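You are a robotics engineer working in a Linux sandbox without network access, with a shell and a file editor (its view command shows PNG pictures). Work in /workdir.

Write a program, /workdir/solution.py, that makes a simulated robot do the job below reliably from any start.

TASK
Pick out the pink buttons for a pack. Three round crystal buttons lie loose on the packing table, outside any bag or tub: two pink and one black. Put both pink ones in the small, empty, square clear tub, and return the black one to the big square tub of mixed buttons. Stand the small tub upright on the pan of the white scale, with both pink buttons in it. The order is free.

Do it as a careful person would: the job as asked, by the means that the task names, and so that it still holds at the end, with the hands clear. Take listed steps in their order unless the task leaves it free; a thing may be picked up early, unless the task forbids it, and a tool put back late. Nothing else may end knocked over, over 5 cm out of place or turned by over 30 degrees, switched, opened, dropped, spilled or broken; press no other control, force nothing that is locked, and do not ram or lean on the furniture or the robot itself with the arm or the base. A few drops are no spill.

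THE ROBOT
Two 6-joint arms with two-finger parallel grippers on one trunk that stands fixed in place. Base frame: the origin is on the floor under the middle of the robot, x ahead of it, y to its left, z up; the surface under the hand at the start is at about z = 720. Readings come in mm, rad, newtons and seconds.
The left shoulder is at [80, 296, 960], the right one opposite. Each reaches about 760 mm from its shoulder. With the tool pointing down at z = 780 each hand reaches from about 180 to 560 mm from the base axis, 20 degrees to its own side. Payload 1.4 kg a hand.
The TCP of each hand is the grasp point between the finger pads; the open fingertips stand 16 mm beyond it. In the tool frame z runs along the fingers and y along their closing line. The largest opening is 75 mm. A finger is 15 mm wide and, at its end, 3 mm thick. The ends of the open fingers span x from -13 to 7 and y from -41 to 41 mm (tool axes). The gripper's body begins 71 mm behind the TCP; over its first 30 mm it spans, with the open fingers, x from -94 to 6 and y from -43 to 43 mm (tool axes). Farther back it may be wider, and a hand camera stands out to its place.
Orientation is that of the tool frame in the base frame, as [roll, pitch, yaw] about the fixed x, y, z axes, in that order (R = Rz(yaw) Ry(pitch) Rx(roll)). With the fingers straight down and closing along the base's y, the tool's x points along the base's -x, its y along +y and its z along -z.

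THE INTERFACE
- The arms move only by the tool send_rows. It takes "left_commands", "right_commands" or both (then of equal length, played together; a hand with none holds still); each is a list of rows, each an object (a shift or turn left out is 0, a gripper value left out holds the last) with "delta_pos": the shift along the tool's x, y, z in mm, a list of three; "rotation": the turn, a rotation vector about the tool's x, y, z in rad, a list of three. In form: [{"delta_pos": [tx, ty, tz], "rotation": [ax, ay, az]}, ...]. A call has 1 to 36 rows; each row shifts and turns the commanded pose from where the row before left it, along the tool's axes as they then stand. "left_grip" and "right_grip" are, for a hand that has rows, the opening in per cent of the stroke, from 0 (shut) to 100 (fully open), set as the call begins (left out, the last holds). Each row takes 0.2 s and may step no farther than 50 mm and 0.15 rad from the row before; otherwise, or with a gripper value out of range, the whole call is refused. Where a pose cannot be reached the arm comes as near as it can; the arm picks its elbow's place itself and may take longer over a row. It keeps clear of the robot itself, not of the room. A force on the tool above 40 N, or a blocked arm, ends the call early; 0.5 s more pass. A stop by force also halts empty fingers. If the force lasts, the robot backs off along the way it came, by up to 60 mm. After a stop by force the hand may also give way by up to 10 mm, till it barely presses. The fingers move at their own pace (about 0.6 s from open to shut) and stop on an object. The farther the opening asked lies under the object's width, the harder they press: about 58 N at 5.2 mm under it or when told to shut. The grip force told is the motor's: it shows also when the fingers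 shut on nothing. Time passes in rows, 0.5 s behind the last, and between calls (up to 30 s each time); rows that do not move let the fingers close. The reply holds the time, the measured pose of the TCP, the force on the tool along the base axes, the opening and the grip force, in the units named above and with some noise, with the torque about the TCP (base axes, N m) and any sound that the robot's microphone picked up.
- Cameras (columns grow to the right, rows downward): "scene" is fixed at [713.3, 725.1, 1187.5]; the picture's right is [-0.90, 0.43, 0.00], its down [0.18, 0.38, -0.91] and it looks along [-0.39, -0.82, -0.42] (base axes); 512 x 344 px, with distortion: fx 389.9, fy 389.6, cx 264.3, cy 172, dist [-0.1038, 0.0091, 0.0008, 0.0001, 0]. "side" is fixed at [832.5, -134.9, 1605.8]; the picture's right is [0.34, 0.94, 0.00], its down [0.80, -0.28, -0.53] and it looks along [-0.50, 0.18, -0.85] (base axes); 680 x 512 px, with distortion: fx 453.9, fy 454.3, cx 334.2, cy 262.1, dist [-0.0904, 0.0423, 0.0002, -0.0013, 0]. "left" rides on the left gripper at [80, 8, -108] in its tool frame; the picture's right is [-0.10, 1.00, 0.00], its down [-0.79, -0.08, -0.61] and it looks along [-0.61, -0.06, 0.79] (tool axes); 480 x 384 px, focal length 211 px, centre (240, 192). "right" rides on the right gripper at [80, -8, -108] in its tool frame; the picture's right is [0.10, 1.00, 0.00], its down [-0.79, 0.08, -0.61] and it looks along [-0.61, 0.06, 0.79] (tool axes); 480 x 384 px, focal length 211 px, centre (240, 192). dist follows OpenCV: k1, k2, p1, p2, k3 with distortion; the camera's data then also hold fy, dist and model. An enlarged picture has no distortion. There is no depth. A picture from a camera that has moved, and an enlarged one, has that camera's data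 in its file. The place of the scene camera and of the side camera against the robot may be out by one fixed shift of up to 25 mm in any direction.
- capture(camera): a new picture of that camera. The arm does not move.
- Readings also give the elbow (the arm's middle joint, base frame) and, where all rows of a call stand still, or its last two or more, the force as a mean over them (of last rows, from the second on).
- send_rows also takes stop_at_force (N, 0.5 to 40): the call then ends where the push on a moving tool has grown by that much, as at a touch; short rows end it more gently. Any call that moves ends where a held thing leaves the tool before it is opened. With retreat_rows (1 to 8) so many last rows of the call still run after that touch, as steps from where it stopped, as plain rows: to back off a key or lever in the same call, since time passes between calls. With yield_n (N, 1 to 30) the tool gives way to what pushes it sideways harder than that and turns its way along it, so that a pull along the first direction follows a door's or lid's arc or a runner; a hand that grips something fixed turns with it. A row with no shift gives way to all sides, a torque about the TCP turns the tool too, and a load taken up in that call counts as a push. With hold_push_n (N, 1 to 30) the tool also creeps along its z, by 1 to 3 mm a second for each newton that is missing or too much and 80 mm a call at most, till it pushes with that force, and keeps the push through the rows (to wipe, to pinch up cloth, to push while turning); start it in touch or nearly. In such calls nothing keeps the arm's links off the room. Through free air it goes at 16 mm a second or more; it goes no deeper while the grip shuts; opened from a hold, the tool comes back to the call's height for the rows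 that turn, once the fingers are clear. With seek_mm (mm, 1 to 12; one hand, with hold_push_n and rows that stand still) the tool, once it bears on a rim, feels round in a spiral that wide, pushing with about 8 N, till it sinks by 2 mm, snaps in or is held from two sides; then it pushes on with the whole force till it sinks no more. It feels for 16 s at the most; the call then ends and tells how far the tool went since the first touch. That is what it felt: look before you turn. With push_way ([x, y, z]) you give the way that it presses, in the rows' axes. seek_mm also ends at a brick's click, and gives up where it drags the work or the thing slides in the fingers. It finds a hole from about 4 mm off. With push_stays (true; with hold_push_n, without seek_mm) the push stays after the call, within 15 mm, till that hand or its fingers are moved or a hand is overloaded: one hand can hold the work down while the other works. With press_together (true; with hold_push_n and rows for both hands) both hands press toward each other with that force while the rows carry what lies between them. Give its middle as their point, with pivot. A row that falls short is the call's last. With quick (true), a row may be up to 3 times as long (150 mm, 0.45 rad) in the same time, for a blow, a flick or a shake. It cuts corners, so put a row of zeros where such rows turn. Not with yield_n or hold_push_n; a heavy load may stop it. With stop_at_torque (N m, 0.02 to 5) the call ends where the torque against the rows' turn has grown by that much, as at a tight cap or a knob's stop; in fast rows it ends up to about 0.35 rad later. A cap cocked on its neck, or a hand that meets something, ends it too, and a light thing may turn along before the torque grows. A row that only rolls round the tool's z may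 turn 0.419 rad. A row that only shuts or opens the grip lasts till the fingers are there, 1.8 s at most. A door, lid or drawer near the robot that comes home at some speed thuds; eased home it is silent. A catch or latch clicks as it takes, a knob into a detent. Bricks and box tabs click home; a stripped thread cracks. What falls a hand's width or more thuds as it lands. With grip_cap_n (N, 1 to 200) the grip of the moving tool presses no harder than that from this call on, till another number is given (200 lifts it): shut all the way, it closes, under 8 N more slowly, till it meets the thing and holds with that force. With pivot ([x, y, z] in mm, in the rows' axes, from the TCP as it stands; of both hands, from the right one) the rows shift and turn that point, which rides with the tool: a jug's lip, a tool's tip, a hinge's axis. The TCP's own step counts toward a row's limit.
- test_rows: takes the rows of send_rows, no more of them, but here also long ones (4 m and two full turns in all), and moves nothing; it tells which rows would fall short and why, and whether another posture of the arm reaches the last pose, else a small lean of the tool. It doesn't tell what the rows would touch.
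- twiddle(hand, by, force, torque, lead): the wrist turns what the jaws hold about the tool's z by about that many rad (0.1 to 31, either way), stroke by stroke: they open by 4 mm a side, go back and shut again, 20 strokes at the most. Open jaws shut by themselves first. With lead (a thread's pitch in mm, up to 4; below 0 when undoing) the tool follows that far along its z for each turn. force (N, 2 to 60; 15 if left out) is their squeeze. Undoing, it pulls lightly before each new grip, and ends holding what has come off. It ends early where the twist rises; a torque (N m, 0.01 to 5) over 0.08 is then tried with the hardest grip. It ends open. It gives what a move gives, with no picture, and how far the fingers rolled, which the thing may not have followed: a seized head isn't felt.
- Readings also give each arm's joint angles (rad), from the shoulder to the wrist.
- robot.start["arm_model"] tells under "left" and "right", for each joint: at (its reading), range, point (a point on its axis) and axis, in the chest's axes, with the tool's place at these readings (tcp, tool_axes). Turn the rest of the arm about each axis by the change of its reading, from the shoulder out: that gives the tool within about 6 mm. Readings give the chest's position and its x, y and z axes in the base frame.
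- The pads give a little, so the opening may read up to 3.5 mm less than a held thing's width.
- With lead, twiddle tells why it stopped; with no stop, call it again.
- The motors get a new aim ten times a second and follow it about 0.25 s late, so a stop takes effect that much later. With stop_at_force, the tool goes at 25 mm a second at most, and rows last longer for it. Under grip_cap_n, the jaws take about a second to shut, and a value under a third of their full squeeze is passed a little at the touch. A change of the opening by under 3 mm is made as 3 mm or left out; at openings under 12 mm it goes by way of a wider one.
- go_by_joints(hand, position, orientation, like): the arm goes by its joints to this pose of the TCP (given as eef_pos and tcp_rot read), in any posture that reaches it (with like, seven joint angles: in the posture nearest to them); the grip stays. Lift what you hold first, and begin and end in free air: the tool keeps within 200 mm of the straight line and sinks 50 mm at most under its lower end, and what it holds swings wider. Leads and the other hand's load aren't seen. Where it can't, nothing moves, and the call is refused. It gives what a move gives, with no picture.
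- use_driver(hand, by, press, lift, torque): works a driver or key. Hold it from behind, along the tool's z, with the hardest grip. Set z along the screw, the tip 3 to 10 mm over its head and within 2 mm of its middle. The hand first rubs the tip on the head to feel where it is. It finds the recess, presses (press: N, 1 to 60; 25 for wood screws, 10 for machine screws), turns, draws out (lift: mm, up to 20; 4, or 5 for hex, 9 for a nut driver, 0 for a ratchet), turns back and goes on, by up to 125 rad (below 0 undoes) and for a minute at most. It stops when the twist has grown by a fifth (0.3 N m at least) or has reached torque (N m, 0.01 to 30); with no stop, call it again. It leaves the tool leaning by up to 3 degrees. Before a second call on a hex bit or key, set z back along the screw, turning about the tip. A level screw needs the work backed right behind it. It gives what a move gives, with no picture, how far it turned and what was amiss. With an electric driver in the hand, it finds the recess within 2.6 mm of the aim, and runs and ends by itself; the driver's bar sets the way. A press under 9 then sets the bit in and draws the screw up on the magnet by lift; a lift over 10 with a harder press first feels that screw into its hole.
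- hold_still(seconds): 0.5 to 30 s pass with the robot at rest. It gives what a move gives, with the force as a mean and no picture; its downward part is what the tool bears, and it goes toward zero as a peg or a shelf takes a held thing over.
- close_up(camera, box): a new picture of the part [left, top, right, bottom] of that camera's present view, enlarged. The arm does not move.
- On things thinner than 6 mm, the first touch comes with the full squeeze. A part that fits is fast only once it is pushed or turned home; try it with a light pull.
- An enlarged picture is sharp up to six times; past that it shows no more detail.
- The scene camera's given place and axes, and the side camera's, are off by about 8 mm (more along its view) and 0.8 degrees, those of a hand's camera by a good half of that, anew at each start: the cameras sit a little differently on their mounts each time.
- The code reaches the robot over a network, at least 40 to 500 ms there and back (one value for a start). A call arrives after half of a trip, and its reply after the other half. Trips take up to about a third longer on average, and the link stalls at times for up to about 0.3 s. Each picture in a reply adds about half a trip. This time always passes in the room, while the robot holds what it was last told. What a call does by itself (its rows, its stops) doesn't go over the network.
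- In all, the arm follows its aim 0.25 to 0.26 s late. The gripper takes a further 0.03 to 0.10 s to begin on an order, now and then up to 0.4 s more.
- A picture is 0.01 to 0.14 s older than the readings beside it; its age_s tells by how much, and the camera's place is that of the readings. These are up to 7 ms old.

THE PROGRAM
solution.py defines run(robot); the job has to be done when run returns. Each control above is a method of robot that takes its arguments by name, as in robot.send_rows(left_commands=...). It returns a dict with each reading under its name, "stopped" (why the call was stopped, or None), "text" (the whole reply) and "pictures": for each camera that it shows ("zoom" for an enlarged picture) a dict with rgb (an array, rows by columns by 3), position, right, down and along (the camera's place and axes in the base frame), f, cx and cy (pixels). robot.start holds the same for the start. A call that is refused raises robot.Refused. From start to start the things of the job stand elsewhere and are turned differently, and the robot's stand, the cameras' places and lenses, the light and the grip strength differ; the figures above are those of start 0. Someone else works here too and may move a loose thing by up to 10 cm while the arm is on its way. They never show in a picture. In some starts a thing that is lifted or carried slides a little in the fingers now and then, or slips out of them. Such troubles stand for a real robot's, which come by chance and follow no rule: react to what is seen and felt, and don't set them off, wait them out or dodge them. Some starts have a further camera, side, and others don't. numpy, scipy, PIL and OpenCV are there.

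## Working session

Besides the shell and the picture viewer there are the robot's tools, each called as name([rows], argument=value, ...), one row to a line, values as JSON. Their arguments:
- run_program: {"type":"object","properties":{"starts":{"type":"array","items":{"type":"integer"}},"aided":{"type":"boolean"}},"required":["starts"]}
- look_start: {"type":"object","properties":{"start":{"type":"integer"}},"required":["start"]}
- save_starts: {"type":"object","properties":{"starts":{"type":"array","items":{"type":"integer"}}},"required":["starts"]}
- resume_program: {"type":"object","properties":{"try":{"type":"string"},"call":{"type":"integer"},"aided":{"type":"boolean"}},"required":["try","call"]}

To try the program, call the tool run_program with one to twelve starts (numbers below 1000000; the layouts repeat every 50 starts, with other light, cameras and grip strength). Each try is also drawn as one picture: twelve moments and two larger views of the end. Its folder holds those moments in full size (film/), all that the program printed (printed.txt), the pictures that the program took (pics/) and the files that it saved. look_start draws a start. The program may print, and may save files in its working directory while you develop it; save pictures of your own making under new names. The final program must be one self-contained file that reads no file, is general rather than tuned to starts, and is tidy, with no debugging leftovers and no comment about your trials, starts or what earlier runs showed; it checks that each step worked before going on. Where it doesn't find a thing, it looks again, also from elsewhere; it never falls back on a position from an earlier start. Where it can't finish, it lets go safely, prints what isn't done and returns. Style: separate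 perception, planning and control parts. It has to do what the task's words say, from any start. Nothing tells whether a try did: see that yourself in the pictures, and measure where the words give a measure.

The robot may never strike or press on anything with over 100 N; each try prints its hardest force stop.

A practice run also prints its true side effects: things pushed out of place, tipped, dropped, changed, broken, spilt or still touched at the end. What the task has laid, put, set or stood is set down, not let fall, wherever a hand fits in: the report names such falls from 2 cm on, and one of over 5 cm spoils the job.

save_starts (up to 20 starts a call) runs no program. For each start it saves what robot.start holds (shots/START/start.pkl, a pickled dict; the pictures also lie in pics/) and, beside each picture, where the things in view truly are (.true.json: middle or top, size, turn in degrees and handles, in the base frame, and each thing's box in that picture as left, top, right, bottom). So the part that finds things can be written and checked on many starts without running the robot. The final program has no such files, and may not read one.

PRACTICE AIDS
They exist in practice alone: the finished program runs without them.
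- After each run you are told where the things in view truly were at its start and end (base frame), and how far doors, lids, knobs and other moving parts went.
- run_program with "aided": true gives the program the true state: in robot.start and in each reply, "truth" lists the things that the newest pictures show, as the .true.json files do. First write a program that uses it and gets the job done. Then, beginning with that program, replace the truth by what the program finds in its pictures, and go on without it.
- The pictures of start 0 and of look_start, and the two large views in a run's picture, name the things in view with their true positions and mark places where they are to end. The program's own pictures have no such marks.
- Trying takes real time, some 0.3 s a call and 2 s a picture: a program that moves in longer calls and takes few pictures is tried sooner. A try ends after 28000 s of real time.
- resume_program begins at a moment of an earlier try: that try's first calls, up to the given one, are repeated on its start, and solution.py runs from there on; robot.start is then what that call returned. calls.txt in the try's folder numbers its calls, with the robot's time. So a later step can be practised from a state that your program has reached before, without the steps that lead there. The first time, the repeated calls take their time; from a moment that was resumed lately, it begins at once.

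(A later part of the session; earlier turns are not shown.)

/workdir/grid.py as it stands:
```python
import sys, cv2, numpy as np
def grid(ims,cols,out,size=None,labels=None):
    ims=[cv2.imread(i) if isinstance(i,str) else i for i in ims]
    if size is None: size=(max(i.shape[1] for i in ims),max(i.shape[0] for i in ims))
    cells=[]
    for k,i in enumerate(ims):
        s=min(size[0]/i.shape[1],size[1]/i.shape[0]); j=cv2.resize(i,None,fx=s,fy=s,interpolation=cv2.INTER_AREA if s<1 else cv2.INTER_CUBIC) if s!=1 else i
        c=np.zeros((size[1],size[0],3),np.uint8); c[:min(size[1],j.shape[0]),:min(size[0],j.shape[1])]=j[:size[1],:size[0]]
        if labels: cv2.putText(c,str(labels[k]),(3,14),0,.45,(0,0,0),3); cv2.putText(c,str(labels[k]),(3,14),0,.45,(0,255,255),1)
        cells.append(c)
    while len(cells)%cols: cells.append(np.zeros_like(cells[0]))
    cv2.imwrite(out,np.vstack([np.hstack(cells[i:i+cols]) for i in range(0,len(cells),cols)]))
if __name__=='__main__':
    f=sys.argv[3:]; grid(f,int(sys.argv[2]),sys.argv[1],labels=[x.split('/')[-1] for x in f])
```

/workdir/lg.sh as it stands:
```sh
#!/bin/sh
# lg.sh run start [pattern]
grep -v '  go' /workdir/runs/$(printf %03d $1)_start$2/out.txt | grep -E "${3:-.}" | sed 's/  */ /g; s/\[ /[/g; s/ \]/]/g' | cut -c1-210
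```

run_program(starts=[36,22,27,31,32,37,12,38], aided=true)

```text
start 36: the program ran to its end; ended at 374 s after 242 calls; force stops 0; side effects: none; picture: runs/013_start36/film.png
truly, at the start (base frame, mm): crystal button middle [501.0, 304.0, 723.0], turned -20.0 degrees; small tub middle [328.0, 79.0, 745.0], turned 43.0 degrees; crystal button middle [407.0, -60.0, 723.0], turned -134.0 degrees; button scale pan top [578.0, -180.0, 738.0], turned -90.0 degrees; crystal button middle [679.0, 216.0, 723.0], turned -129.0 degrees; square tub middle [656.0, 69.0, 754.0], turned 168.0 degrees; button scale tare button middle [474.0, -235.0, 739.0], slid to -0.0 (shut 0.0, open 2.0); button scale middle [560.0, -180.0, 729.0], turned -90.0 degrees; lilac crystal button middle [574.0, 499.0, 728.0], turned 55.0 degrees; lilac crystal button middle [575.0, 484.0, 728.0], turned 84.0 degrees
truly, at the end (base frame, mm): crystal button middle [605.0, -162.0, 745.0], turned 82.0 degrees; small tub middle [576.0, -181.0, 763.0], turned -48.0 degrees; crystal button middle [582.0, -136.0, 745.0], turned 51.0 degrees; button scale pan top [578.0, -180.0, 738.0], turned -90.0 degrees; crystal button middle [632.0, 112.0, 731.0], turned -138.0 degrees; square tub middle [653.0, 70.0, 754.0], turned 169.0 degrees; button scale tare button middle [474.0, -235.0, 739.0], slid to -0.0 (shut 0.0, open 2.0); lilac crystal button middle [575.0, 484.0, 728.0], turned 84.0 degrees; lilac crystal button middle [574.0, 499.0, 728.0], turned 55.0 degrees; lilac crystal button middle [584.0, 474.0, 729.0], turned 42.0 degrees; lilac crystal button middle [589.0, 487.0, 729.0], turned -66.0 degrees; lilac crystal button middle [598.0, 476.0, 732.0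], turned -13.0 degrees; narrow zip bag of seven lilac buttons middle [604.0, 488.0, 735.0], its own corners [[557.0, 511.0, 730.0], [560.0, 459.0, 729.0], [653.0, 464.0, 738.0], [649.0, 517.0, 739.0]], 100% lying open; lilac crystal button middle [607.0, 481.0, 727.0], turned -59.0 degrees; narrow zip bag of eight lilac buttons middle [600.0, 542.0, 734.0], its own corners [[647.0, 518.0, 728.0], [644.0, 571.0, 729.0], [552.0, 566.0, 738.0], [555.0, 513.0, 737.0]], 100% lying open; narrow zip bag of lilac buttons and one blue middle [608.0, 488.0, 727.0], its own corners [[656.0, 464.0, 729.0], [653.0, 517.0, 729.0], [560.0, 512.0, 726.0], [563.0, 459.0, 725.0]], 100% lying open
truly, parts that move: button scale tare button slides from 0 (shut) to 2 (open) mm: -0 at the start, -0 to -0 on the way, -0 at the end
Done.

start 22: the program ran to its end; ended at 270 s after 227 calls; force stops 0; side effects: none; picture: runs/013_start22/film.png
truly, at the start (base frame, mm): crystal button middle [673.0, 273.0, 723.0], turned -85.0 degrees; small tub middle [499.0, -18.0, 745.0], turned -99.0 degrees; crystal button middle [322.0, -126.0, 723.0], turned -179.0 degrees; button scale pan top [628.0, -280.0, 738.0], turned -90.0 degrees; crystal button middle [590.0, 232.0, 723.0], turned -138.0 degrees; square tub middle [713.0, -13.0, 754.0], turned -102.0 degrees; button scale tare button middle [524.0, -335.0, 739.0], slid to -0.0 (shut 0.0, open 2.0); button scale middle [610.0, -280.0, 729.0], turned -90.0 degrees; hanging shirt middle [516.0, 755.0, 1187.0], its own corners [[219.0, 767.0, 918.0], [814.0, 741.0, 876.0], [713.0, 755.0, 1479.0], [314.0, 755.0, 1482.0]], 12% lying open; crystal button middle [623.0, 434.0, 727.0], turned -24.0 degrees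; lilac crystal button middle [624.0, 399.0, 728.0], turned 55.0 degrees
truly, at the end (base frame, mm): crystal button middle [634.0, -265.0, 745.0], turned -148.0 degrees; small tub middle [628.0, -282.0, 763.0], turned -129.0 degrees; crystal button middle [611.0, -286.0, 745.0], turned 170.0 degrees; button scale pan top [628.0, -280.0, 738.0], turned -90.0 degrees; crystal button middle [672.0, 62.0, 735.0], turned 180.0 degrees; square tub middle [714.0, -14.0, 754.0], turned -100.0 degrees; button scale tare button middle [524.0, -335.0, 739.0], slid to -0.0 (shut 0.0, open 2.0)
truly, parts that move: button scale tare button slides from 0 (shut) to 2 (open) mm: -0 at the start, -0 to -0 on the way, -0 at the end
Done.

start 27: the program ran to its end; ended at 318 s after 249 calls; force stops 0; side effects: none; picture: runs/013_start27/film.png
truly, at the start (base frame, mm): crystal button middle [512.0, 199.0, 723.0], turned 139.0 degrees; small tub middle [388.0, 142.0, 745.0], turned 26.0 degrees; crystal button middle [277.0, -18.0, 723.0], turned 159.0 degrees; button scale pan top [578.0, -130.0, 738.0], turned -90.0 degrees; crystal button middle [449.0, 241.0, 723.0], turned 4.0 degrees; square tub middle [633.0, 155.0, 754.0], turned -90.0 degrees; button scale tare button middle [474.0, -185.0, 739.0], slid to -0.0 (shut 0.0, open 2.0); button scale middle [560.0, -130.0, 729.0], turned -90.0 degrees; lilac crystal button middle [652.0, 337.0, 723.0], turned -6.0 degrees; lilac crystal button middle [664.0, 312.0, 723.0], turned 26.0 degrees; lilac crystal button middle [666.0, 330.0, 723.0], turned 5.0 degrees; lilac crystal button middle [667.0, 347.0, 723.0], turned -76.0 degrees; lilac crystal button middle [678.0, 318.0, 723.0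], turned 86.0 degrees
truly, at the end (base frame, mm): crystal button middle [577.0, -102.0, 745.0], turned 108.0 degrees; small tub middle [578.0, -132.0, 763.0], turned -1.0 degrees; crystal button middle [555.0, -129.0, 745.0], turned 133.0 degrees; button scale pan top [578.0, -130.0, 738.0], turned -90.0 degrees; crystal button middle [601.0, 187.0, 730.0], turned -70.0 degrees; square tub middle [633.0, 155.0, 754.0], turned -90.0 degrees; button scale tare button middle [474.0, -185.0, 739.0], slid to -0.0 (shut 0.0, open 2.0); lilac crystal button middle [588.0, 550.0, 730.0], turned 84.0 degrees; narrow zip bag of seven lilac buttons middle [604.0, 538.0, 735.0], its own corners [[557.0, 561.0, 730.0], [560.0, 509.0, 729.0], [653.0, 514.0, 738.0], [649.0, 567.0, 739.0]], 100% lying open; lilac crystal button middle [601.0, 545.0, 732.0], turned -43.0 degrees; narrow zip bag of lilac buttons and one blue middle [608.0, 538.0, 727.0], its own corners [[656.0, 514.0, 729.0], [653.0, 567.0, 729.0], [560.0, 562.0, 726.0], [563.0, 509.0, 725.0]], 100% lying open
truly, parts that move: button scale tare button slides from 0 (shut) to 2 (open) mm: -0 at the start, -0 to -0 on the way, -0 at the end
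Done.

start 31: the program ran to its end; ended at 396 s after 248 calls; force stops 0; side effects: none; picture: runs/013_start31/film.png
truly, at the start (base frame, mm): crystal button middle [479.0, 157.0, 723.0], turned -168.0 degrees; small tub middle [335.0, 170.0, 745.0], turned -164.0 degrees; crystal button middle [347.0, -89.0, 723.0], turned -141.0 degrees; button scale pan top [528.0, -180.0, 738.0], turned -90.0 degrees; crystal button middle [510.0, 355.0, 723.0], turned -143.0 degrees; square tub middle [625.0, 64.0, 754.0], turned -162.0 degrees; button scale tare button middle [424.0, -235.0, 739.0], slid to -0.0 (shut 0.0, open 2.0); button scale middle [510.0, -180.0, 729.0], turned -90.0 degrees
truly, at the end (base frame, mm): crystal button middle [554.0, -190.0, 745.0], turned 131.0 degrees; small tub middle [530.0, -182.0, 763.0], turned 124.0 degrees; crystal button middle [527.0, -171.0, 745.0], turned 167.0 degrees; button scale pan top [528.0, -180.0, 738.0], turned -90.0 degrees; crystal button middle [568.0, 127.0, 736.0], turned -162.0 degrees; square tub middle [618.0, 73.0, 754.0], turned -164.0 degrees; button scale tare button middle [424.0, -235.0, 739.0], slid to -0.0 (shut 0.0, open 2.0); lilac crystal button middle [525.0, 484.0, 728.0], turned 84.0 degrees; lilac crystal button middle [524.0, 499.0, 728.0], turned 55.0 degrees; lilac crystal button middle [534.0, 474.0, 729.0], turned 42.0 degrees; crystal button middle [523.0, 534.0, 727.0], turned -24.0 degrees; lilac crystal button middle [538.0, 500.0, 730.0], turned 84.0 degrees; lilac crystal button middle [548.0, 476.0, 732.0], turned -13.0 degrees; narrow zip bag of seven lilac buttons middle [554.0, 488.0, 735.0], its own corners [[507.0, 511.0, 730.0], [510.0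, 459.0, 729.0], [603.0, 464.0, 738.0], [599.0, 517.0, 739.0]], 100% lying open; lilac crystal button middle [551.0, 495.0, 732.0], turned -43.0 degrees; lilac crystal button middle [522.0, 584.0, 728.0], turned -72.0 degrees
truly, parts that move: button scale tare button slides from 0 (shut) to 2 (open) mm: -0 at the start, -0 to -0 on the way, -0 at the end
Done.

start 32: the program ran to its end; ended at 688 s after 551 calls; force stops 2, the hardest at 48 N; side effects: none; picture: runs/013_start32/film.png
truly, at the start (base frame, mm): crystal button middle [295.0, 205.0, 723.0], turned 122.0 degrees; small tub middle [279.0, 71.0, 745.0], turned -48.0 degrees; crystal button middle [176.0, -103.0, 723.0], turned 156.0 degrees; button scale pan top [478.0, -180.0, 738.0], turned -90.0 degrees; crystal button middle [398.0, 215.0, 723.0], turned 107.0 degrees; square tub middle [589.0, 87.0, 754.0], turned -91.0 degrees; button scale tare button middle [374.0, -235.0, 739.0], slid to -0.0 (shut 0.0, open 2.0); button scale middle [460.0, -180.0, 729.0], turned -90.0 degrees; lilac crystal button middle [552.0, 287.0, 723.0], turned -6.0 degrees; lilac crystal button middle [564.0, 262.0, 723.0], turned 26.0 degrees; lilac crystal button middle [566.0, 280.0, 723.0], turned 5.0 degrees; lilac crystal button middle [567.0, 297.0, 723.0], turned -76.0 degrees; lilac crystal button middle [578.0, 268.0, 723.0], turned 86.0 degrees; small zip bag middle [584.0, 287.0, 724.0], its own corners [[532.0, 296.0, 725.0], [556.0, 242.0, 725.0], [637.0, 278.0, 722.0], [612.0, 332.0, 721.0]], 100% lying open; lilac crystal button middle [581.0, 301.0, 723.0], turned -36.0 degrees; lilac crystal button middle [586.0, 287.0, 723.0], turned -86.0 degrees
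truly, at the end (base frame, mm): crystal button middle [293.0, 211.0, 723.0], turned 95.0 degrees; small tub middle [481.0, -176.0, 763.0], turned -84.0 degrees; crystal button middle [487.0, -184.0, 745.0], turned 39.0 degrees; button scale pan top [479.0, -178.0, 738.0], turned -89.0 degrees; crystal button middle [559.0, 90.0, 727.0], turned -170.0 degrees; square tub middle [590.0, 87.0, 754.0], turned -91.0 degrees; button scale tare button middle [376.0, -235.0, 739.0], slid to -0.0 (shut 0.0, open 2.0); lilac crystal button middle [475.0, 484.0, 728.0], turned 84.0 degrees; lilac crystal button middle [474.0, 499.0, 728.0], turned 55.0 degrees; lilac crystal button middle [489.0, 487.0, 729.0], turned -66.0 degrees; crystal button middle [473.0, 534.0, 727.0], turned -24.0 degrees; lilac crystal button middle [488.0, 500.0, 730.0], turned 84.0 degrees; lilac crystal button middle [498.0, 476.0, 732.0], turned -13.0 degrees; narrow zip bag of seven lilac buttons middle [504.0, 488.0, 735.0], its own corners [[457.0, 511.0, 730.0], [460.0, 459.0, 729.0], [553.0, 464.0, 738.0], [549.0, 517.0, 739.0]], 100% lying open; crystal button middle [474.0, 549.0, 727.0], turned -37.0 degrees; lilac crystal button middle [501.0, 495.0, 732.0], turned -43.0 degrees
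truly, parts that move: button scale tare button slides from 0 (shut) to 2 (open) mm: -0 at the start, -0 to -0 on the way, -0 at the end
Setback: the left arm was stopped: stopped in row 1 (left hand): the force on the tool passed its limit at 48 N (the readings are from after the stop); the commanded pose is now the measured one.
Setback: the left arm was stopped: stopped in row 1 (left hand): the force on the tool passed its limit at 42 N (the readings are from after the stop); the commanded pose is now the measured one.
Setback: the fingers do not settle beside the pink button.
Setback: the left arm falls short of its goal.
Setback: the left arm falls short of its goal.
Setback: the left arm falls short of its goal.
Setback: the pink button is not where it was.
Setback: the left arm falls short of its goal.
Setback: the left arm falls short of its goal.
Setback: the left arm falls short of its goal.
Setback: the left arm falls short of its goal.
Setback: the left arm falls short of its goal.
Setback: the left arm falls short of its goal.
Setback: the left arm falls short of its goal.
Setback: the left arm was stopped: stopped in row 5 (left hand): the arm was blocked (hand on something outside); the commanded pose is now the measured one.
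Setback: the pink button does not show between the fingers.
Setback: the pink button does not show between the fingers.
Setback: the pink button does not show between the fingers.
Setback: the left arm was stopped: stopped in row 1 (left hand): the held thing left the tool; the commanded pose is now the measured one.
Setback: the black button has not arrived in the big tub.
Not done: a pink button is not in the small tub.

start 37: the program ran to its end; ended at 334 s after 242 calls; force stops 0; side effects: none; picture: runs/013_start37/film.png
truly, at the start (base frame, mm): crystal button middle [488.0, 171.0, 723.0], turned -8.0 degrees; small tub middle [355.0, 50.0, 745.0], turned 24.0 degrees; crystal button middle [298.0, -147.0, 723.0], turned -162.0 degrees; button scale pan top [628.0, -280.0, 738.0], turned -90.0 degrees; crystal button middle [650.0, 138.0, 723.0], turned -142.0 degrees; square tub middle [650.0, -58.0, 754.0], turned 166.0 degrees; button scale tare button middle [524.0, -335.0, 739.0], slid to -0.0 (shut 0.0, open 2.0); button scale middle [610.0, -280.0, 729.0], turned -90.0 degrees; lilac crystal button middle [622.0, 484.0, 728.0], turned -72.0 degrees; crystal button middle [623.0, 434.0, 727.0], turned -24.0 degrees; crystal button middle [624.0, 449.0, 727.0], turned -37.0 degrees; crystal button middle [622.0, 510.0, 728.0], turned -18.0 degrees; hanging shirt middle [516.0, 755.0, 1187.0], its own corners [[219.0, 767.0, 918.0], [814.0, 741.0, 876.0], [713.0, 755.0, 1479.0], [314.0, 755.0, 1482.0]], 12% lying open; lilac crystal button middle [624.0, 399.0, 728.0], turned 55.0 degrees; lilac crystal button middle [629.0, 498.0, 728.0], turned -48.0 degrees; lilac crystal button middle [625.0, 384.0, 728.0], turned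 84.0 degrees
truly, at the end (base frame, mm): crystal button middle [626.0, -229.0, 745.0], turned -72.0 degrees; small tub middle [628.0, -281.0, 763.0], turned -48.0 degrees; crystal button middle [639.0, -235.0, 745.0], turned -71.0 degrees; button scale pan top [628.0, -280.0, 738.0], turned -90.0 degrees; crystal button middle [611.0, 20.0, 733.0], turned 143.0 degrees; square tub middle [631.0, -44.0, 754.0], turned 171.0 degrees; button scale tare button middle [524.0, -335.0, 739.0], slid to -0.0 (shut 0.0, open 2.0)
truly, parts that move: button scale tare button slides from 0 (shut) to 2 (open) mm: -0 at the start, -0 to -0 on the way, -0 at the end
Setback: the black button does not show between the fingers.
Done.

start 12: the program ran to its end; ended at 323 s after 223 calls; force stops 0; side effects: none; picture: runs/013_start12/film.png
truly, at the start (base frame, mm): crystal button middle [488.0, 411.0, 723.0], turned -71.0 degrees; small tub middle [314.0, 42.0, 745.0], turned 109.0 degrees; crystal button middle [326.0, -148.0, 723.0], turned -170.0 degrees; button scale pan top [578.0, -180.0, 738.0], turned -90.0 degrees; crystal button middle [535.0, 337.0, 723.0], turned 103.0 degrees; square tub middle [649.0, 65.0, 754.0], turned 18.0 degrees; button scale tare button middle [474.0, -235.0, 739.0], slid to -0.0 (shut 0.0, open 2.0); button scale middle [560.0, -180.0, 729.0], turned -90.0 degrees; lilac crystal button middle [574.0, 499.0, 728.0], turned 55.0 degrees; lilac crystal button middle [575.0, 484.0, 728.0], turned 84.0 degrees
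truly, at the end (base frame, mm): crystal button middle [595.0, -167.0, 745.0], turned 143.0 degrees; small tub middle [579.0, -184.0, 763.0], turned 43.0 degrees; crystal button middle [561.0, -166.0, 745.0], turned 148.0 degrees; button scale pan top [578.0, -180.0, 738.0], turned -90.0 degrees; crystal button middle [594.0, 118.0, 731.0], turned 118.0 degrees; square tub middle [643.0, 70.0, 754.0], turned 18.0 degrees; button scale tare button middle [474.0, -235.0, 739.0], slid to -0.0 (shut 0.0, open 2.0); lilac crystal button middle [575.0, 484.0, 728.0], turned 84.0 degrees; lilac crystal button middle [574.0, 499.0, 728.0], turned 55.0 degrees; lilac crystal button middle [584.0, 474.0, 729.0], turned 42.0 degrees; lilac crystal button middle [589.0, 487.0, 729.0], turned -66.0 degrees; lilac crystal button middle [598.0, 476.0, 732.0], turned -13.0 degrees; narrow zip bag of seven lilac buttons middle [604.0, 488.0, 735.0], its own corners [[557.0, 511.0, 730.0], [560.0, 459.0, 729.0], [653.0, 464.0, 738.0], [649.0, 517.0, 739.0]], 100% lying open; lilac crystal button middle [607.0, 481.0, 727.0], turned -59.0 degrees; narrow zip bag of eight lilac buttons middle [600.0, 542.0, 734.0], its own corners [[647.0, 518.0, 728.0], [644.0, 571.0, 729.0], [552.0, 566.0, 738.0], [555.0, 513.0, 737.0]], 100% lying open; narrow zip bag of lilac buttons and one blue middle [608.0, 488.0, 727.0], its own corners [[656.0, 464.0, 729.0], [653.0, 517.0, 729.0], [560.0, 512.0, 726.0], [563.0, 459.0, 725.0]], 100% lying open
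truly, parts that move: button scale tare button slides from 0 (shut) to 2 (open) mm: -0 at the start, -0 to -0 on the way, -0 at the end
Done.

start 38: the program ran to its end; ended at 276 s after 247 calls; force stops 0; side effects: none; picture: runs/013_start38/film.png
truly, at the start (base frame, mm): crystal button middle [474.0, 387.0, 723.0], turned -130.0 degrees; small tub middle [304.0, 104.0, 745.0], turned -178.0 degrees; crystal button middle [415.0, -14.0, 723.0], turned 140.0 degrees; button scale pan top [578.0, -130.0, 738.0], turned -90.0 degrees; crystal button middle [589.0, 370.0, 723.0], turned -113.0 degrees; square tub middle [517.0, 133.0, 754.0], turned -174.0 degrees; button scale tare button middle [474.0, -185.0, 739.0], slid to -0.0 (shut 0.0, open 2.0); button scale middle [560.0, -130.0, 729.0], turned -90.0 degrees; lilac crystal button middle [575.0, 534.0, 728.0], turned 84.0 degrees
truly, at the end (base frame, mm): crystal button middle [602.0, -130.0, 745.0], turned 124.0 degrees; small tub middle [584.0, -130.0, 763.0], turned 127.0 degrees; crystal button middle [587.0, -111.0, 745.0], turned 145.0 degrees; button scale pan top [578.0, -130.0, 738.0], turned -90.0 degrees; crystal button middle [483.0, 118.0, 730.0], turned -175.0 degrees; square tub middle [517.0, 133.0, 754.0], turned -174.0 degrees; button scale tare button middle [474.0, -185.0, 739.0], slid to -0.0 (shut 0.0, open 2.0); lilac crystal button middle [575.0, 534.0, 728.0], turned 84.0 degrees; lilac crystal button middle [584.0, 524.0, 729.0], turned 42.0 degrees; narrow zip bag of seven lilac buttons middle [604.0, 538.0, 735.0], its own corners [[557.0, 561.0, 730.0], [560.0, 509.0, 729.0], [653.0, 514.0, 738.0], [649.0, 567.0, 739.0]], 100% lying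 open
truly, parts that move: button scale tare button slides from 0 (shut) to 2 (open) mm: -0 at the start, -0 to -0 on the way, -0 at the end
Done.
```

```bash
cd /workdir && grep -nE "" runs/013_start32/out.txt | sed 's/  */ /g; s/\[ /[/g; s/ \]/]/g' | awk 'NR>14 && NR<62' | grep -v TRUEBUTTON | cut -c1-200
```

```text
15:[27] go side=r n=1 to=[290. -310. 980. -0. 9. 0.] d=126.29 miss_before=[-1.7 0.8 -1.6 -0. -0.2 -0.2]
16:[31] go side=r n=1 to=[270. -220. 990. -0. 0. 0.] d=94.48 miss_before=[-0.5 -2. 0.9 -0. 0.1 0.4]
17:[35] go side=r n=1 to=[290. -130. 970. 85. 14. 0.] d=93.81 miss_before=[1.1 0.1 -1. 0.2 -0.2 -0.1]
18:[39] go side=r n=1 to=[350. -130. 990. 25. 15. 0.] d=63.15 miss_before=[-0.1 -0.4 0.6 -0.6 -0.2 -0.1]
19:[42] go side=r n=1 to=[480. -130. 940. 28. 36. 0.] d=139.97 miss_before=[-0.5 0.3 0.6 0.5 0.4 -0.1]
20:[45] go side=r n=1 to=[420. -150. 970. -25. 24. 0.] d=69.79 miss_before=[1. 0.5 3. -0.3 -0. -0.1]
21:[48] go side=r n=1 to=[380. -300. 960. -12. 24. 0.] d=154.94 miss_before=[-0.3 -0.4 -3. 0.7 -0.1 0.1]
22:[51] survey 0scale=[458. -181. -0. 6.] 1small tub=[275. 73. 42. 7.] 2big tub=[586. 90. 89. 8.] 3oblong tub=[455. 512. 94. 4.] 4pink button=[292. 208. 0. 3.] 5pink button=[170. -102. 0. 3.] 6black b
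23:[52] grip side=l asked=[28.] width=27.00
24:[52] go side=r n=1 to=[250. -430. 980. -25. 0. 0.] d=180.85 miss_before=[-6.8 1.4 3.8 -4.9 -2.2 2.6]
25:[53] go side=l n=1 to=[282.4 212.7 853.9 -31.5 10. 0.] d=261.50 miss_before=[-6.3 3.9 7.8 -2.3 -0.4 1.2]
26:[56] sight view=16 thing=pink button ok=True at=[291.9 207.4 720.] moved=[-0.3 -0.9 0.] turned=0.00
27:[56] go side=l n=1 to=[281.7 213.8 815. -31.8 8. 0.] d=39.81 miss_before=[-1.2 -0.7 0.9 0.3 0.4 -0.3]
28:[58] sight view=17 thing=pink button ok=True at=[291.9 207. 720.] moved=[-0.1 -0.4 0.] turned=0.00
29:[58] go side=l n=1 to=[290.9 207.6 764.8 -31.8 8. 0.] d=51.52 miss_before=[0.2 -0.4 0.2 -0.1 0.2 0.3]
30:[59] go side=l n=1 to=[290.9 207.6 760.4 -31.8 8. 0.] d=3.78 miss_before=[-0.1 1.4 -1. -0.1 -0.3 0.]
31:[60] go side=l n=1 to=[290.9 207.6 757.6 -31.8 8. 0.] d=3.77 miss_before=[1.4 -0.1 0.8 -0.1 0.3 0.2]
32:[61] go side=l n=1 to=[290.9 207.6 753.7 -31.8 8. 0.] d=3.67 miss_before=[-0.7 -0.9 -0.4 -0.2 -0.2 -0.2]
33:[62] go side=l n=1 to=[290.9 207.6 750.2 -31.8 8. 0.] d=3.62 miss_before=[-0.2 0.9 -0. 0.2 -0.1 -0.]
34:[63] go side=l n=1 to=[290.9 207.6 746.5 -31.8 8. 0.] d=3.72 miss_before=[-1.3 0. -0.2 0.1 -0.2 -0.1]
35:[64] go side=l n=1 to=[290.9 207.6 743.7 -31.8 8. 0.] d=3.77 miss_before=[1.1 -0.9 0.7 0.1 0.5 0.2]
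36:[65] go side=l n=1 to=[290.9 207.6 740.2 -31.8 8. 0.] d=3.60 miss_before=[0.8 0.1 -0. -0.1 0.1 -0.1]
37:[66] go side=l n=1 to=[290.9 207.6 739.7 -31.8 8. 0.] d=3.51 miss_before=[-0. -0.3 3. -0.3 -0. 0.]
38:[67] go side=l n=1 to=[290.9 207.6 739.7 -31.8 8. 0.] d=3.61 miss_before=[0.5 0.7 3.5 0.2 -0. 0.]
39:[69] lower touched=True off=[0.1 -0.3 24.8 -0.1 -0. 0.]
40:[70] straddle view=18 corner=[-4.9 2.8 6.8] floor=726.76 ahead=2.04 aside=-0.36 window=[-0.4 12.] size=0.98 score=0.93 angles=[-0.1 -0. 0.] tilt=7.98
41:[70] go side=l n=1 to=[287.6 209. 743.6 -31.8 8. 0.] d=3.80 miss_before=[0.1 -0.3 3.9 -0.1 -0. 0.]
42:[71] go side=l n=1 to=[287.6 209. 743.6 -31.8 8. 0.] d=3.63 miss_before=[3.4 -1.4 0.1 0. 0.4 0.1]
43:[72] go side=l n=1 to=[287.6 209. 743.6 -31.8 8. 0.] d=2.93 miss_before=[2.9 -0.1 0. 0.2 0.9 0.1]
44:[73] go side=l n=1 to=[287.6 209. 743.6 -31.8 8. 0.] d=4.14 miss_before=[-4.1 0.6 -0.2 0. -0.7 -0.2]
45:[74] go side=l n=1 to=[287.6 209. 743.6 -31.8 8. 0.] d=3.66 miss_before=[-3.5 1. -0.2 0.1 -0.7 0.]
46:[75] go side=l n=1 to=[287.6 209. 743.6 -31.8 8. 0.] d=3.65 miss_before=[-3.3 1.5 -0.2 0. -0.7 -0.1]
47:[76] go side=l n=1 to=[287.6 209. 739.9 -31.8 8. 0.] d=4.91 miss_before=[-3.1 1.6 -0.2 0. -0.9 -0.2]
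48:[77] go side=l n=1 to=[287.6 209. 739.5 -31.8 8. 0.] d=4.94 miss_before=[-3.4 0.9 3.1 -0.2 -0.9 -0.1]
49:[78] go side=l n=1 to=[287.6 209. 739.4 -31.8 8. 0.] d=4.78 miss_before=[-2.7 1.8 3.4 0.1 -0.7 -0.1]
50:[79] go side=l n=1 to=[287.6 209. 739.2 -31.8 8. 0.] d=4.69 miss_before=[-3.1 0.4 3.3 -0.2 -0.7 -0.1]
51:[80] go side=l n=1 to=[287.6 209. 739. -31.8 8. 0.] d=4.59 miss_before=[-2.7 1.2 3.3 0. -0.7 -0.1]
52:[81] go side=l n=1 to=[287.6 209. 738.8 -31.8 8. 0.] d=4.57 miss_before=[-2.6 1.4 3.3 0.1 -0.9 -0.1]
53:[82] go side=l n=1 to=[287.6 209. 738.5 -31.8 8. 0.] d=4.50 miss_before=[-2.6 1.1 3.2 0. -0.8 -0.1]
54:[83] go side=l n=1 to=[287.6 209. 736.6 -31.8 8. 0.] d=5.70 miss_before=[-4. 2. 1.6 0.1 -1.2 -0.3]
55:[84] SETBACK why=the left arm was stopped: stopped in row 1 (left hand): the force on the tool passed its limit at 48 N (the readings are from after the stop); the commanded pose is now the measure
56:[84] grip side=l asked=[28.] width=27.00
57:[84] go side=l n=1 to=[273.8 216.3 830. -31.9 5.7 -0.3] d=86.92 miss_before=[-6.6 2.4 6.9 -0.1 -2.3 -0.3]
58:[85] grip side=r asked=[75.] width=74.90
59:[85] grip side=l asked=[28.] width=27.00
60:[85] go side=l n=1 to=[282.1 211.4 853.9 -31.9 10. 0.] d=30.74 miss_before=[-0.5 -0.4 -5.2 0.1 0.9 0.1]
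61:[88] sight view=19 thing=pink button ok=True at=[292. 207.1 720.] moved=[0.1 0.1 0.] turned=0.00
```

View /workdir/runs/013_start32/film.png

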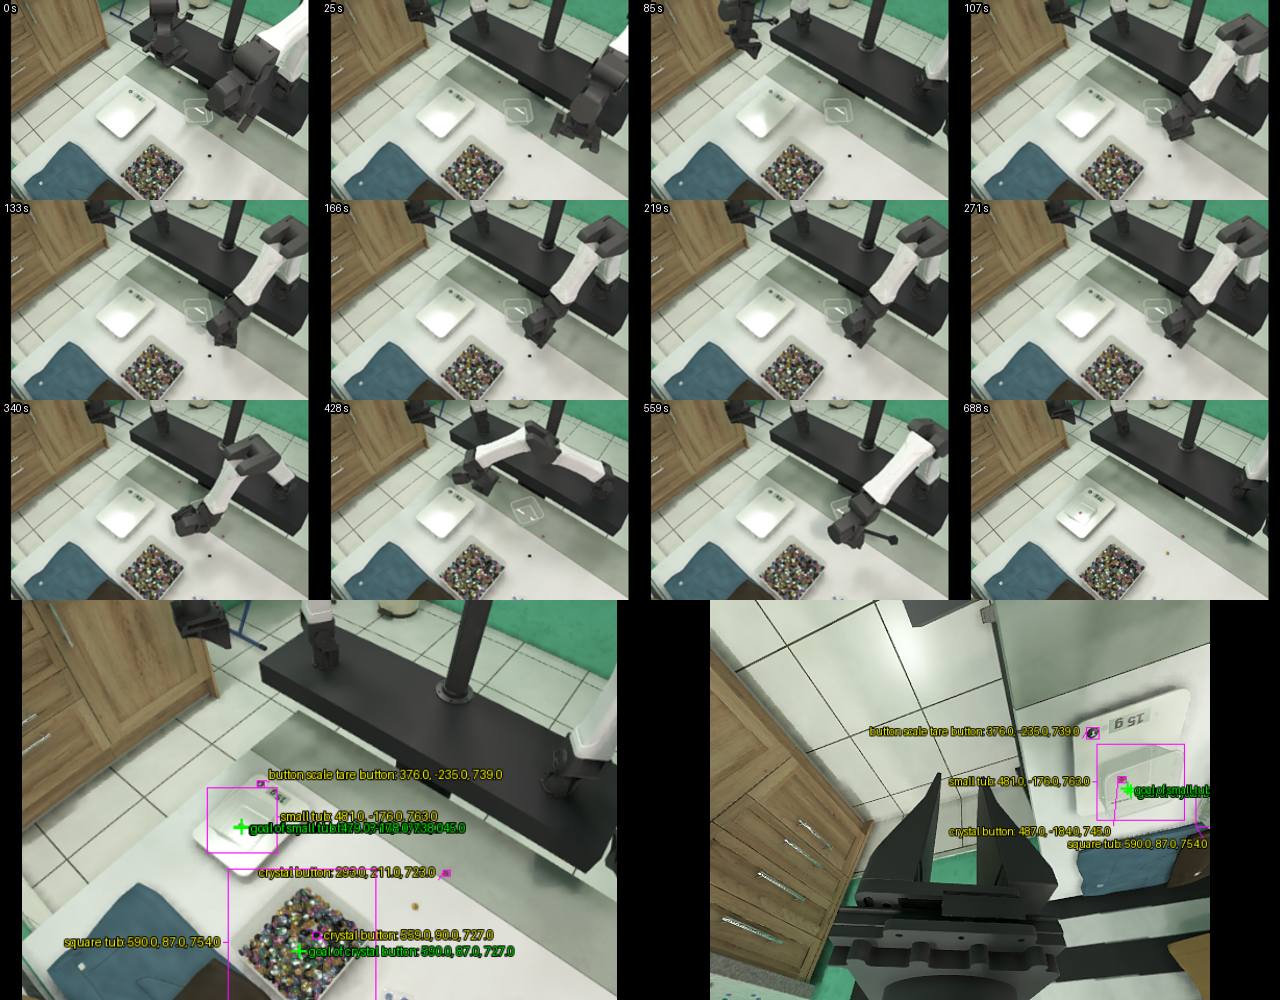

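```bash
cd /workdir && grep -nE "" runs/013_start32/out.txt | sed 's/  */ /g; s/\[ /[/g; s/ \]/]/g' | grep -v TRUEBUTTON | grep -B7 -m2 "falls short" | cut -c1-170; ./lg.sh 13 32 | grep -E "SETBACK|straddle|survey|MOVED|TEXT|set_down" | sed -n '7,60p' | grep -v "falls short" | cut -c1-190; ls runs/013_start32/film
```

```text
187:[209] grip side=l asked=[28.] width=26.80
188:[209] go side=l n=1 to=[279.8 205.7 830. -1.5 7.6 0.2] d=89.10 miss_before=[5.9 -0.5 -0. 0.2 -0.4 0.2]
189:[210] go side=l n=1 to=[279.8 205.7 830. -1.5 7.6 0.2] d=89.10 miss_before=[11.8 -0.1 -88.3 0. 0. 0.]
190:[211] go side=l n=1 to=[279.8 205.7 830. -1.5 7.6 0.2] d=89.10 miss_before=[11.8 -0.1 -88.3 0. 0. 0.]
191:[212] go side=l n=1 to=[279.8 205.7 830. -1.5 7.6 0.2] d=89.10 miss_before=[11.8 -0.1 -88.3 0. 0. 0.]
192:[213] go side=l n=1 to=[279.8 205.7 830. -1.5 7.6 0.2] d=89.10 miss_before=[11.8 -0.1 -88.3 0. 0. 0.]
193:[214] go side=l n=1 to=[279.8 205.7 830. -1.5 7.6 0.2] d=89.10 miss_before=[11.8 -0.1 -88.3 0. 0. 0.]
194:[215] SETBACK why=the left arm falls short of its goal
195:[215] grip side=l asked=[28.] width=26.80
196:[215] go side=l n=1 to=[279.8 205.7 830. -1.5 7.6 0.2] d=89.10 miss_before=[11.8 -0.1 -88.3 0. 0. 0.]
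197:[216] go side=l n=1 to=[279.8 205.7 830. -1.5 7.6 0.2] d=89.10 miss_before=[11.8 -0.1 -88.3 0. 0. 0.]
198:[217] go side=l n=1 to=[279.8 205.7 830. -1.5 7.6 0.2] d=89.10 miss_before=[11.8 -0.1 -88.3 0. 0. 0.]
199:[218] go side=l n=1 to=[279.8 205.7 830. -1.5 7.6 0.2] d=89.10 miss_before=[11.8 -0.1 -88.3 0. 0. 0.]
200:[219] go side=l n=1 to=[279.8 205.7 830. -1.5 7.6 0.2] d=89.10 miss_before=[11.8 -0.1 -88.3 -0. -0. -0.]
201:[220] go side=l n=1 to=[279.8 205.7 830. -1.5 7.6 0.2] d=89.10 miss_before=[11.8 -0.1 -88.3 -0. -0. -0.]
202:[221] SETBACK why=the left arm falls short of its goal
[147] straddle view=25 corner=[-5.4 -1.5 5.6] floor=725.57 ahead=-0.01 aside=0.10 window=[-0.4 12.] size=0.96 score=0.90 angles=[-0.2 1.2 -0.1] tilt=9.20
[161] straddle view=26 corner=[-5.5 -1.5 5.6] floor=725.57 ahead=0.19 aside=0.10 window=[-0.4 12.] size=0.98 score=0.90 angles=[-0.2 1.2 -0.1] tilt=9.20
[175] straddle view=27 corner=[-5.2 -1.9 5.2] floor=725.15 ahead=-0.02 aside=0.51 window=[-0.4 12.] size=0.96 score=0.89 angles=[-0. 0.6 0.1] tilt=8.62
[189] straddle view=28 corner=[-5.2 -1.9 4.9] floor=724.90 ahead=-0.02 aside=0.51 window=[-0.3 12.] size=0.94 score=0.88 angles=[0.1 -0.3 0.2] tilt=7.65
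[203] straddle view=29 corner=[-5.2 -1.9 4.9] floor=724.89 ahead=-0.01 aside=0.32 window=[-0.3 12.] size=0.94 score=0.89 angles=[0.2 -0.3 0.2] tilt=7.65
[209] SETBACK why=the fingers do not settle beside the pink button
[239] SETBACK why=the pink button is not where it was
[296] MOVED name=small tub since=295 was=[279.0, 71.0, 745.0] now=[253.0, 99.0, 745.0] yaw=[-48. -31.]
[297] SETBACK why=the left arm was stopped: stopped in row 5 (left hand): the arm was blocked (hand on something outside); the commanded pose is now the measured one
[317] straddle view=42 corner=[0.1 -0.1 12.3] floor=732.32 ahead=6.63 aside=-9.15 window=[-4.7 3.8] size=0.86 score=0.16 angles=[0.1 -0. 0.] tilt=-28.04
[317] SETBACK why=the pink button does not show between the fingers
[338] straddle view=46 corner=[0.4 -0.1 10.9] floor=730.90 ahead=24.79 aside=1.81 window=[-4.6 3.9] size=0.86 score=0.22 angles=[0. -0.7 0.] tilt=-28.71
[338] SETBACK why=the pink button does not show between the fingers
[360] straddle view=50 corner=[-0.1 0.1 12.1] floor=732.10 ahead=0.14 aside=-0.53 window=[-4.6 3.9] size=0.86 score=0.35 angles=[0.3 -0.5 -0.1] tilt=-28.53
[360] SETBACK why=the pink button does not show between the fingers
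[380] straddle view=54 corner=[0.4 -0.2 12.7] floor=732.73 ahead=-1.83 aside=0.21 window=[-4.6 3.9] size=0.96 score=0.97 angles=[0.2 -0.4 -0.] tilt=-28.40
[402] set_down corner=[11.9 0.6 8.1] opening=13.00
[427] straddle view=60 corner=[-2.3 5.3 4.5] floor=724.46 ahead=2.73 aside=-0.09 window=[-0.4 12.] size=0.92 score=0.84 angles=[-0. -0. -0.1] tilt=7.97
[443] SETBACK why=the left arm was stopped: stopped in row 1 (left hand): the held thing left the tool; the commanded pose is now the measured one
[462] SETBACK why=the black button has not arrived in the big tub
[481] straddle view=65 corner=[-2.6 6.6 2.5] floor=722.51 ahead=4.79 aside=0.11 window=[-0.3 12.] size=0.88 score=0.75 angles=[0.2 -0.2 -0.1] tilt=7.78
[498] set_down corner=[1.4 36.3 8.] opening=12.50
[522] MOVED name=small tub since=521 was=[251.0, 100.0, 747.0] now=[254.0, 96.0, 776.0] yaw=[-30. -31.]
[523] MOVED name=small tub since=522 was=[254.0, 96.0, 776.0] now=[252.0, 101.0, 784.0] yaw=[-31. -31.]
[525] MOVED name=small tub since=524 was=[252.0, 101.0, 784.0] now=[476.0, -175.0, 791.0] yaw=[-31. -84.]
[526] MOVED name=small tub since=525 was=[476.0, -175.0, 791.0] now=[482.0, -177.0, 779.0] yaw=[-84. -84.]
[529] MOVED name=small tub since=528 was=[483.0, -177.0, 777.0] now=[480.0, -178.0, 771.0] yaw=[-84. -84.]
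00_0s.png
01_25s.png
02_85s.png
03_107s.png
04_133s.png
05_166s.png
06_219s.png
07_271s.png
08_340s.png
09_428s.png
10_559s.png
11_688s.png
```

```bash
cd /workdir && ls runs/013_start32 | head -20; sed -n '205,213p;236,242p;292,299p' runs/013_start32/calls.txt | cut -c1-330; grep -E "^\[(22[2-9]|23.|24[0-2]|29[0-8])\]" runs/013_start32/out.txt | sed 's/  */ /g; s/\[ /[/g; s/ \]/]/g' | cut -c1-170 | awk 'NR>6'
```

```text
calls.txt
film
film.png
out.txt
pics
printed.txt
solution.py
views.pkl
205 234.6 s send_rows
206 235.5 s send_rows
207 236.5 s send_rows
208 237.4 s send_rows
209 238.3 s send_rows
210 239.2 s send_rows
211 240.2 s send_rows
212 241.1 s send_rows
213 242.0 s send_rows
236 260.5 s close_up
237 261.6 s send_rows
238 261.9 s close_up
239 262.2 s close_up
240 263.2 s send_rows
241 264.2 s send_rows
242 265.1 s send_rows
292 334.9 s send_rows
293 335.8 s send_rows
294 336.8 s send_rows
295 337.8 s send_rows
296 340.3 s send_rows
297 341.9 s send_rows
298 346.2 s send_rows
299 346.4 s close_up
[227] grip side=r asked=[75.] width=74.90
[227] grip side=l asked=[28.] width=26.80
[227] go side=l n=1 to=[282.2 212.1 853.9 -31.7 10. 0.] d=112.79 miss_before=[11.8 -0.1 -88.3 -0. -0. -0.]
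[230] sight view=30 thing=pink button ok=False at=[292. 207.7 720.] moved=[0. 0. 0.] turned=0.00
[230] go side=l n=1 to=[281.7 204.8 853.9 8.3 10. 0.] d=112.65 miss_before=[9.4 -6.5 -112.2 30.2 -2.4 0.2]
[233] sight view=31 thing=pink button ok=False at=[292. 207.7 720.] moved=[0. 0. 0.] turned=0.00
[233] go side=l n=1 to=[285.2 212.6 930.8 -31.7 0. 0.] d=189.40 miss_before=[9.9 0.9 -112.2 -9.8 -2.4 0.2]
[236] sight view=32 thing=pink button ok=False at=[292. 207.7 720.] moved=[0. 0. 0.] turned=0.00
[236] go side=l n=3 to=[247.5 201.9 926.2 8.3 10. 0.] d=189.73 miss_before=[6.4 -7. -189.2 30.2 7.6 0.2]
[239] sight view=33 thing=pink button ok=False at=[292. 207.7 720.] moved=[0. 0. 0.] turned=0.00
[239] SETBACK why=the pink button is not where it was
[239] grip side=l asked=[28.] width=26.80
[239] go side=l n=1 to=[279.8 205.7 830. -1.5 7.6 0.2] d=89.10 miss_before=[44. 3.8 -184.5 -9.8 -2.4 0.2]
[240] go side=l n=1 to=[279.8 205.7 830. -1.5 7.6 0.2] d=89.10 miss_before=[11.8 -0.1 -88.3 0. 0. 0.]
[241] go side=l n=1 to=[279.8 205.7 830. -1.5 7.6 0.2] d=89.10 miss_before=[11.8 -0.1 -88.3 0. -0.1 -0.]
[242] go side=l n=1 to=[279.8 205.7 830. -1.5 7.6 0.2] d=89.10 miss_before=[11.8 -0.1 -88.3 0. -0.1 -0.]
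[290] SETBACK why=the left arm falls short of its goal
[290] grip side=l asked=[28.] width=26.80
[290] go side=l n=1 to=[355.5 -78.3 830. 8.8 -29.6 -8.9] d=91.07 miss_before=[17.3 16.6 -78.2 1.8 1. -6.]
[291] go side=l n=1 to=[355.5 -78.3 830. 8.8 -29.6 -8.9] d=90.71 miss_before=[-42.5 -18.8 -77.9 0. -0.1 0.]
[292] go side=l n=1 to=[355.5 -78.3 830. 8.8 -29.6 -8.9] d=90.71 miss_before=[-42.5 -18.8 -77.9 0. -0.1 0.]
[293] go side=l n=1 to=[355.5 -78.3 830. 8.8 -29.6 -8.9] d=90.69 miss_before=[-42.5 -18.7 -77.9 0.1 -0.1 0.]
[294] go side=l n=1 to=[355.5 -78.3 830. 8.8 -29.6 -8.9] d=90.70 miss_before=[-42.5 -18.7 -77.9 -0. -0.1 0.1]
[295] go side=l n=1 to=[355.5 -78.3 830. 8.8 -29.6 -8.9] d=90.55 miss_before=[-42.2 -18.5 -78. -0.2 0.1 -0.2]
[296] MOVED name=small tub since=295 was=[279.0, 71.0, 745.0] now=[253.0, 99.0, 745.0] yaw=[-48. -31.]
[296] SETBACK why=the left arm falls short of its goal
[296] grip side=l asked=[28.] width=25.50
[296] go side=l n=1 to=[317.2 134.2 830. -20.7 6.5 -50.1] d=135.19 miss_before=[-60.3 110.8 -86.2 -29.5 36.1 -41.2]
[297] SETBACK why=the left arm was stopped: stopped in row 5 (left hand): the arm was blocked (hand on something outside); the commanded pose is now the measured one
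[297] grip side=r asked=[75.] width=74.90
[297] grip side=l asked=[28.] width=27.00
[297] go side=l n=2 to=[179.5 -106.3 853.7 -5.2 0. 0.] d=220.08 miss_before=[-11.7 -92.7 -79.6 3.1 -11.7 -14.1]
```

View /workdir/runs/013_start32/film/11_688s.png

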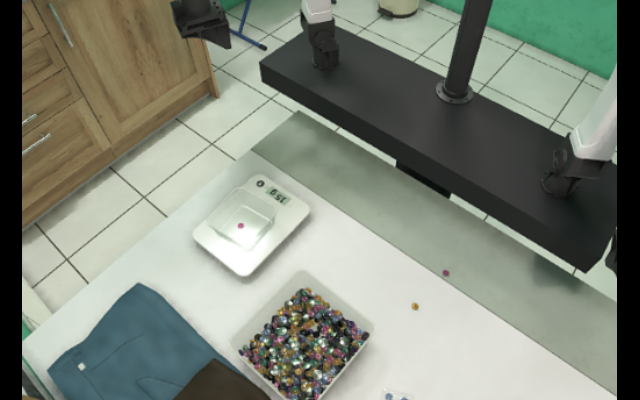

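```bash
cd /workdir && grep -E "^\[(42[7-9]|4[3-9].|50[0-3])\]" runs/013_start32/out.txt | grep -vE "go .* d=[345]\.[0-9]+ " | sed 's/  */ /g; s/\[ /[/g; s/ \]/]/g' | cut -c1-150; python sv.py 13 32 60 62 63 64 65 66
```

```text
[427] straddle view=60 corner=[-2.3 5.3 4.5] floor=724.46 ahead=2.73 aside=-0.09 window=[-0.4 12.] size=0.92 score=0.84 angles=[-0. -0. -0.1] tilt=7.9
[428] grip side=l asked=[0.] width=13.00
[428] go side=l n=1 to=[395.1 218.3 751.4 -63.7 8.1 -0.3] d=12.00 miss_before=[0.8 -0.9 2. -0. 0.1 -0.3]
[429] go side=l n=1 to=[387.4 227.3 815. -63.9 7.4 -0.9] d=69.87 miss_before=[-4.7 0.3 -5.7 -0.2 -0.7 -0.6]
[430] go side=l n=1 to=[529.7 98.7 827. -21.9 15. 0.] d=188.62 miss_before=[1.1 -4. 1.1 0.6 0.2 0.5]
[432] sight view=61 thing=big tub ok=True at=[585.6 88.5 720.] moved=[0.7 -0.8 0.] turned=-0.26
[432] go side=l n=1 to=[530.5 98.1 827. -22.1 15. 0.] d=2.43 miss_before=[2. -0.1 -2. -0. 0.2 -0.5]
[433] go side=l n=1 to=[545.8 91.9 765.3 -22.1 15. 0.] d=62.67 miss_before=[-0.1 0.8 -1.4 -0. -0.2 -0.3]
[443] SETBACK why=the left arm was stopped: stopped in row 1 (left hand): the held thing left the tool; the commanded pose is now the measured one
[443] go side=l n=1 to=[531.6 97.5 827. -22.1 15.2 -0.2] d=83.00 miss_before=[0.4 -0.5 3.2 0. 0.2 -0.2]
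[444] go side=l n=1 to=[388.6 223.3 816.1 -63.3 7.6 -0.5] d=190.48 miss_before=[-0.4 -0.4 -6.5 -0.1 -0.1 0.1]
[445] go side=l n=1 to=[394.2 214.3 760. -63.1 7.8 -0.3] d=60.84 miss_before=[2.2 -1.5 4.2 0.2 0.2 0.2]
[456] lower touched=True off=[-1.6 0.4 20.9 0.1 -0.4 -0.4]
[457] TRUEBUTTON at=[398.0, 254.0, 723.0]
[457] grip side=l asked=[28.] width=27.60
[457] go side=l n=1 to=[386.2 227.9 830. -63.1 7.7 -1.1] d=90.69 miss_before=[-3.9 0.3 4.3 0.3 -0.5 -1.]
[458] go side=l n=1 to=[386.2 227.9 830. -63.1 7.7 -1.1] d=8.31 miss_before=[7.4 -1.5 -3.4 -0.6 1.2 1.7]
[459] go side=l n=1 to=[507.8 138.3 932.7 -31.9 20. 0.] d=181.33 miss_before=[0.9 0.7 1.9 0.1 -0. 0.1]
[462] sight view=62 thing=big tub ok=True at=[585.5 88.4 720.] moved=[-0.1 -0.2 0.] turned=-0.12
[462] SETBACK why=the black button has not arrived in the big tub
[462] grip side=l asked=[28.] width=27.60
[462] grip side=r asked=[75.] width=74.90
[462] grip side=l asked=[28.] width=27.60
[462] go side=l n=1 to=[381.6 223.1 853.9 -23.5 10. 0.] d=172.17 miss_before=[-0.2 -0.9 1.4 -0.1 0.2 0.3]
[465] sight view=63 thing=black button ok=True at=[396. 258.2 720.] moved=[4. 38.1 0.] turned=0.00
[465] go side=l n=1 to=[391.3 269.4 815. -67.1 8. 0.] d=60.22 miss_before=[2. -1.8 -3.5 -0. -0. -0.1]
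[467] sight view=64 thing=black button ok=True at=[396.3 258.7 720.] moved=[0.3 0.5 0.] turned=0.00
[467] go side=l n=1 to=[395.8 259.8 764.8 -67.1 8. 0.] d=51.05 miss_before=[-0.3 1.2 -0.5 0.6 -0.1 -0.1]
[480] lower touched=True off=[-0.3 1.2 20.5 0.2 -0.2 -0.1]
[481] straddle view=65 corner=[-2.6 6.6 2.5] floor=722.51 ahead=4.79 aside=0.11 window=[-0.3 12.] size=0.88 score=0.75 angles=[0.2 -0.2 -0.1] tilt=7.7
[482] grip side=l asked=[0.] width=12.70
[482] go side=l n=1 to=[396. 260. 750.2 -67.1 7.9 -0.2] d=12.00 miss_before=[0.2 0.3 2.8 0. -0.1 -0.2]
[483] go side=l n=1 to=[392. 268.8 815. -67. 7.8 -0.3] d=70.23 miss_before=[-0.5 -0.1 -4.8 0. -0.1 -0.1]
[484] go side=l n=1 to=[530.3 97.7 827. -22. 15. 0.] d=219.06 miss_before=[0.1 -1.6 0.6 0.1 0.1 -0.]
[486] sight view=66 thing=big tub ok=True at=[585.7 87.8 720.] moved=[0.3 -0.3 0.] turned=-0.13
[486] go side=l n=1 to=[530.6 97.5 827. -22.1 15. 0.] d=2.71 miss_before=[2.2 -0.3 1.9 -0.4 0.5 -0.2]
[487] go side=l n=1 to=[545.9 91.3 765.3 -22.1 15. 0.] d=64.74 miss_before=[1.2 -0.5 1.2 -0. 0.3 -0.1]
[488] go side=l n=1 to=[551.4 89. 762.2 -22.1 15. 0.] d=6.82 miss_before=[-0.1 -0.4 0.5 0. -0.2 -0.]
[498] lower touched=True off=[0.4 -0.2 16.1 0. 0.2 0.]
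[498] set_down corner=[1.4 36.3 8.] opening=12.50
[499] grip side=l asked=[24.] width=23.40
[499] grip side=l asked=[24.] width=23.40
[499] go side=l n=1 to=[531. 98.1 830. -22. 15.2 0.] d=87.53 miss_before=[1. 0.5 4.6 0.1 0.2 0.]
[500] go side=l n=1 to=[531. 98.1 830. -22. 15.2 0.] d=11.27 miss_before=[-6.3 2.3 -9.1 -0.3 -1.6 0.1]
[501] go side=l n=1 to=[508. 137.7 932.7 -32. 20. 0.] d=112.06 miss_before=[-1.5 0. 0.1 0.2 -0.2 -0.]
```

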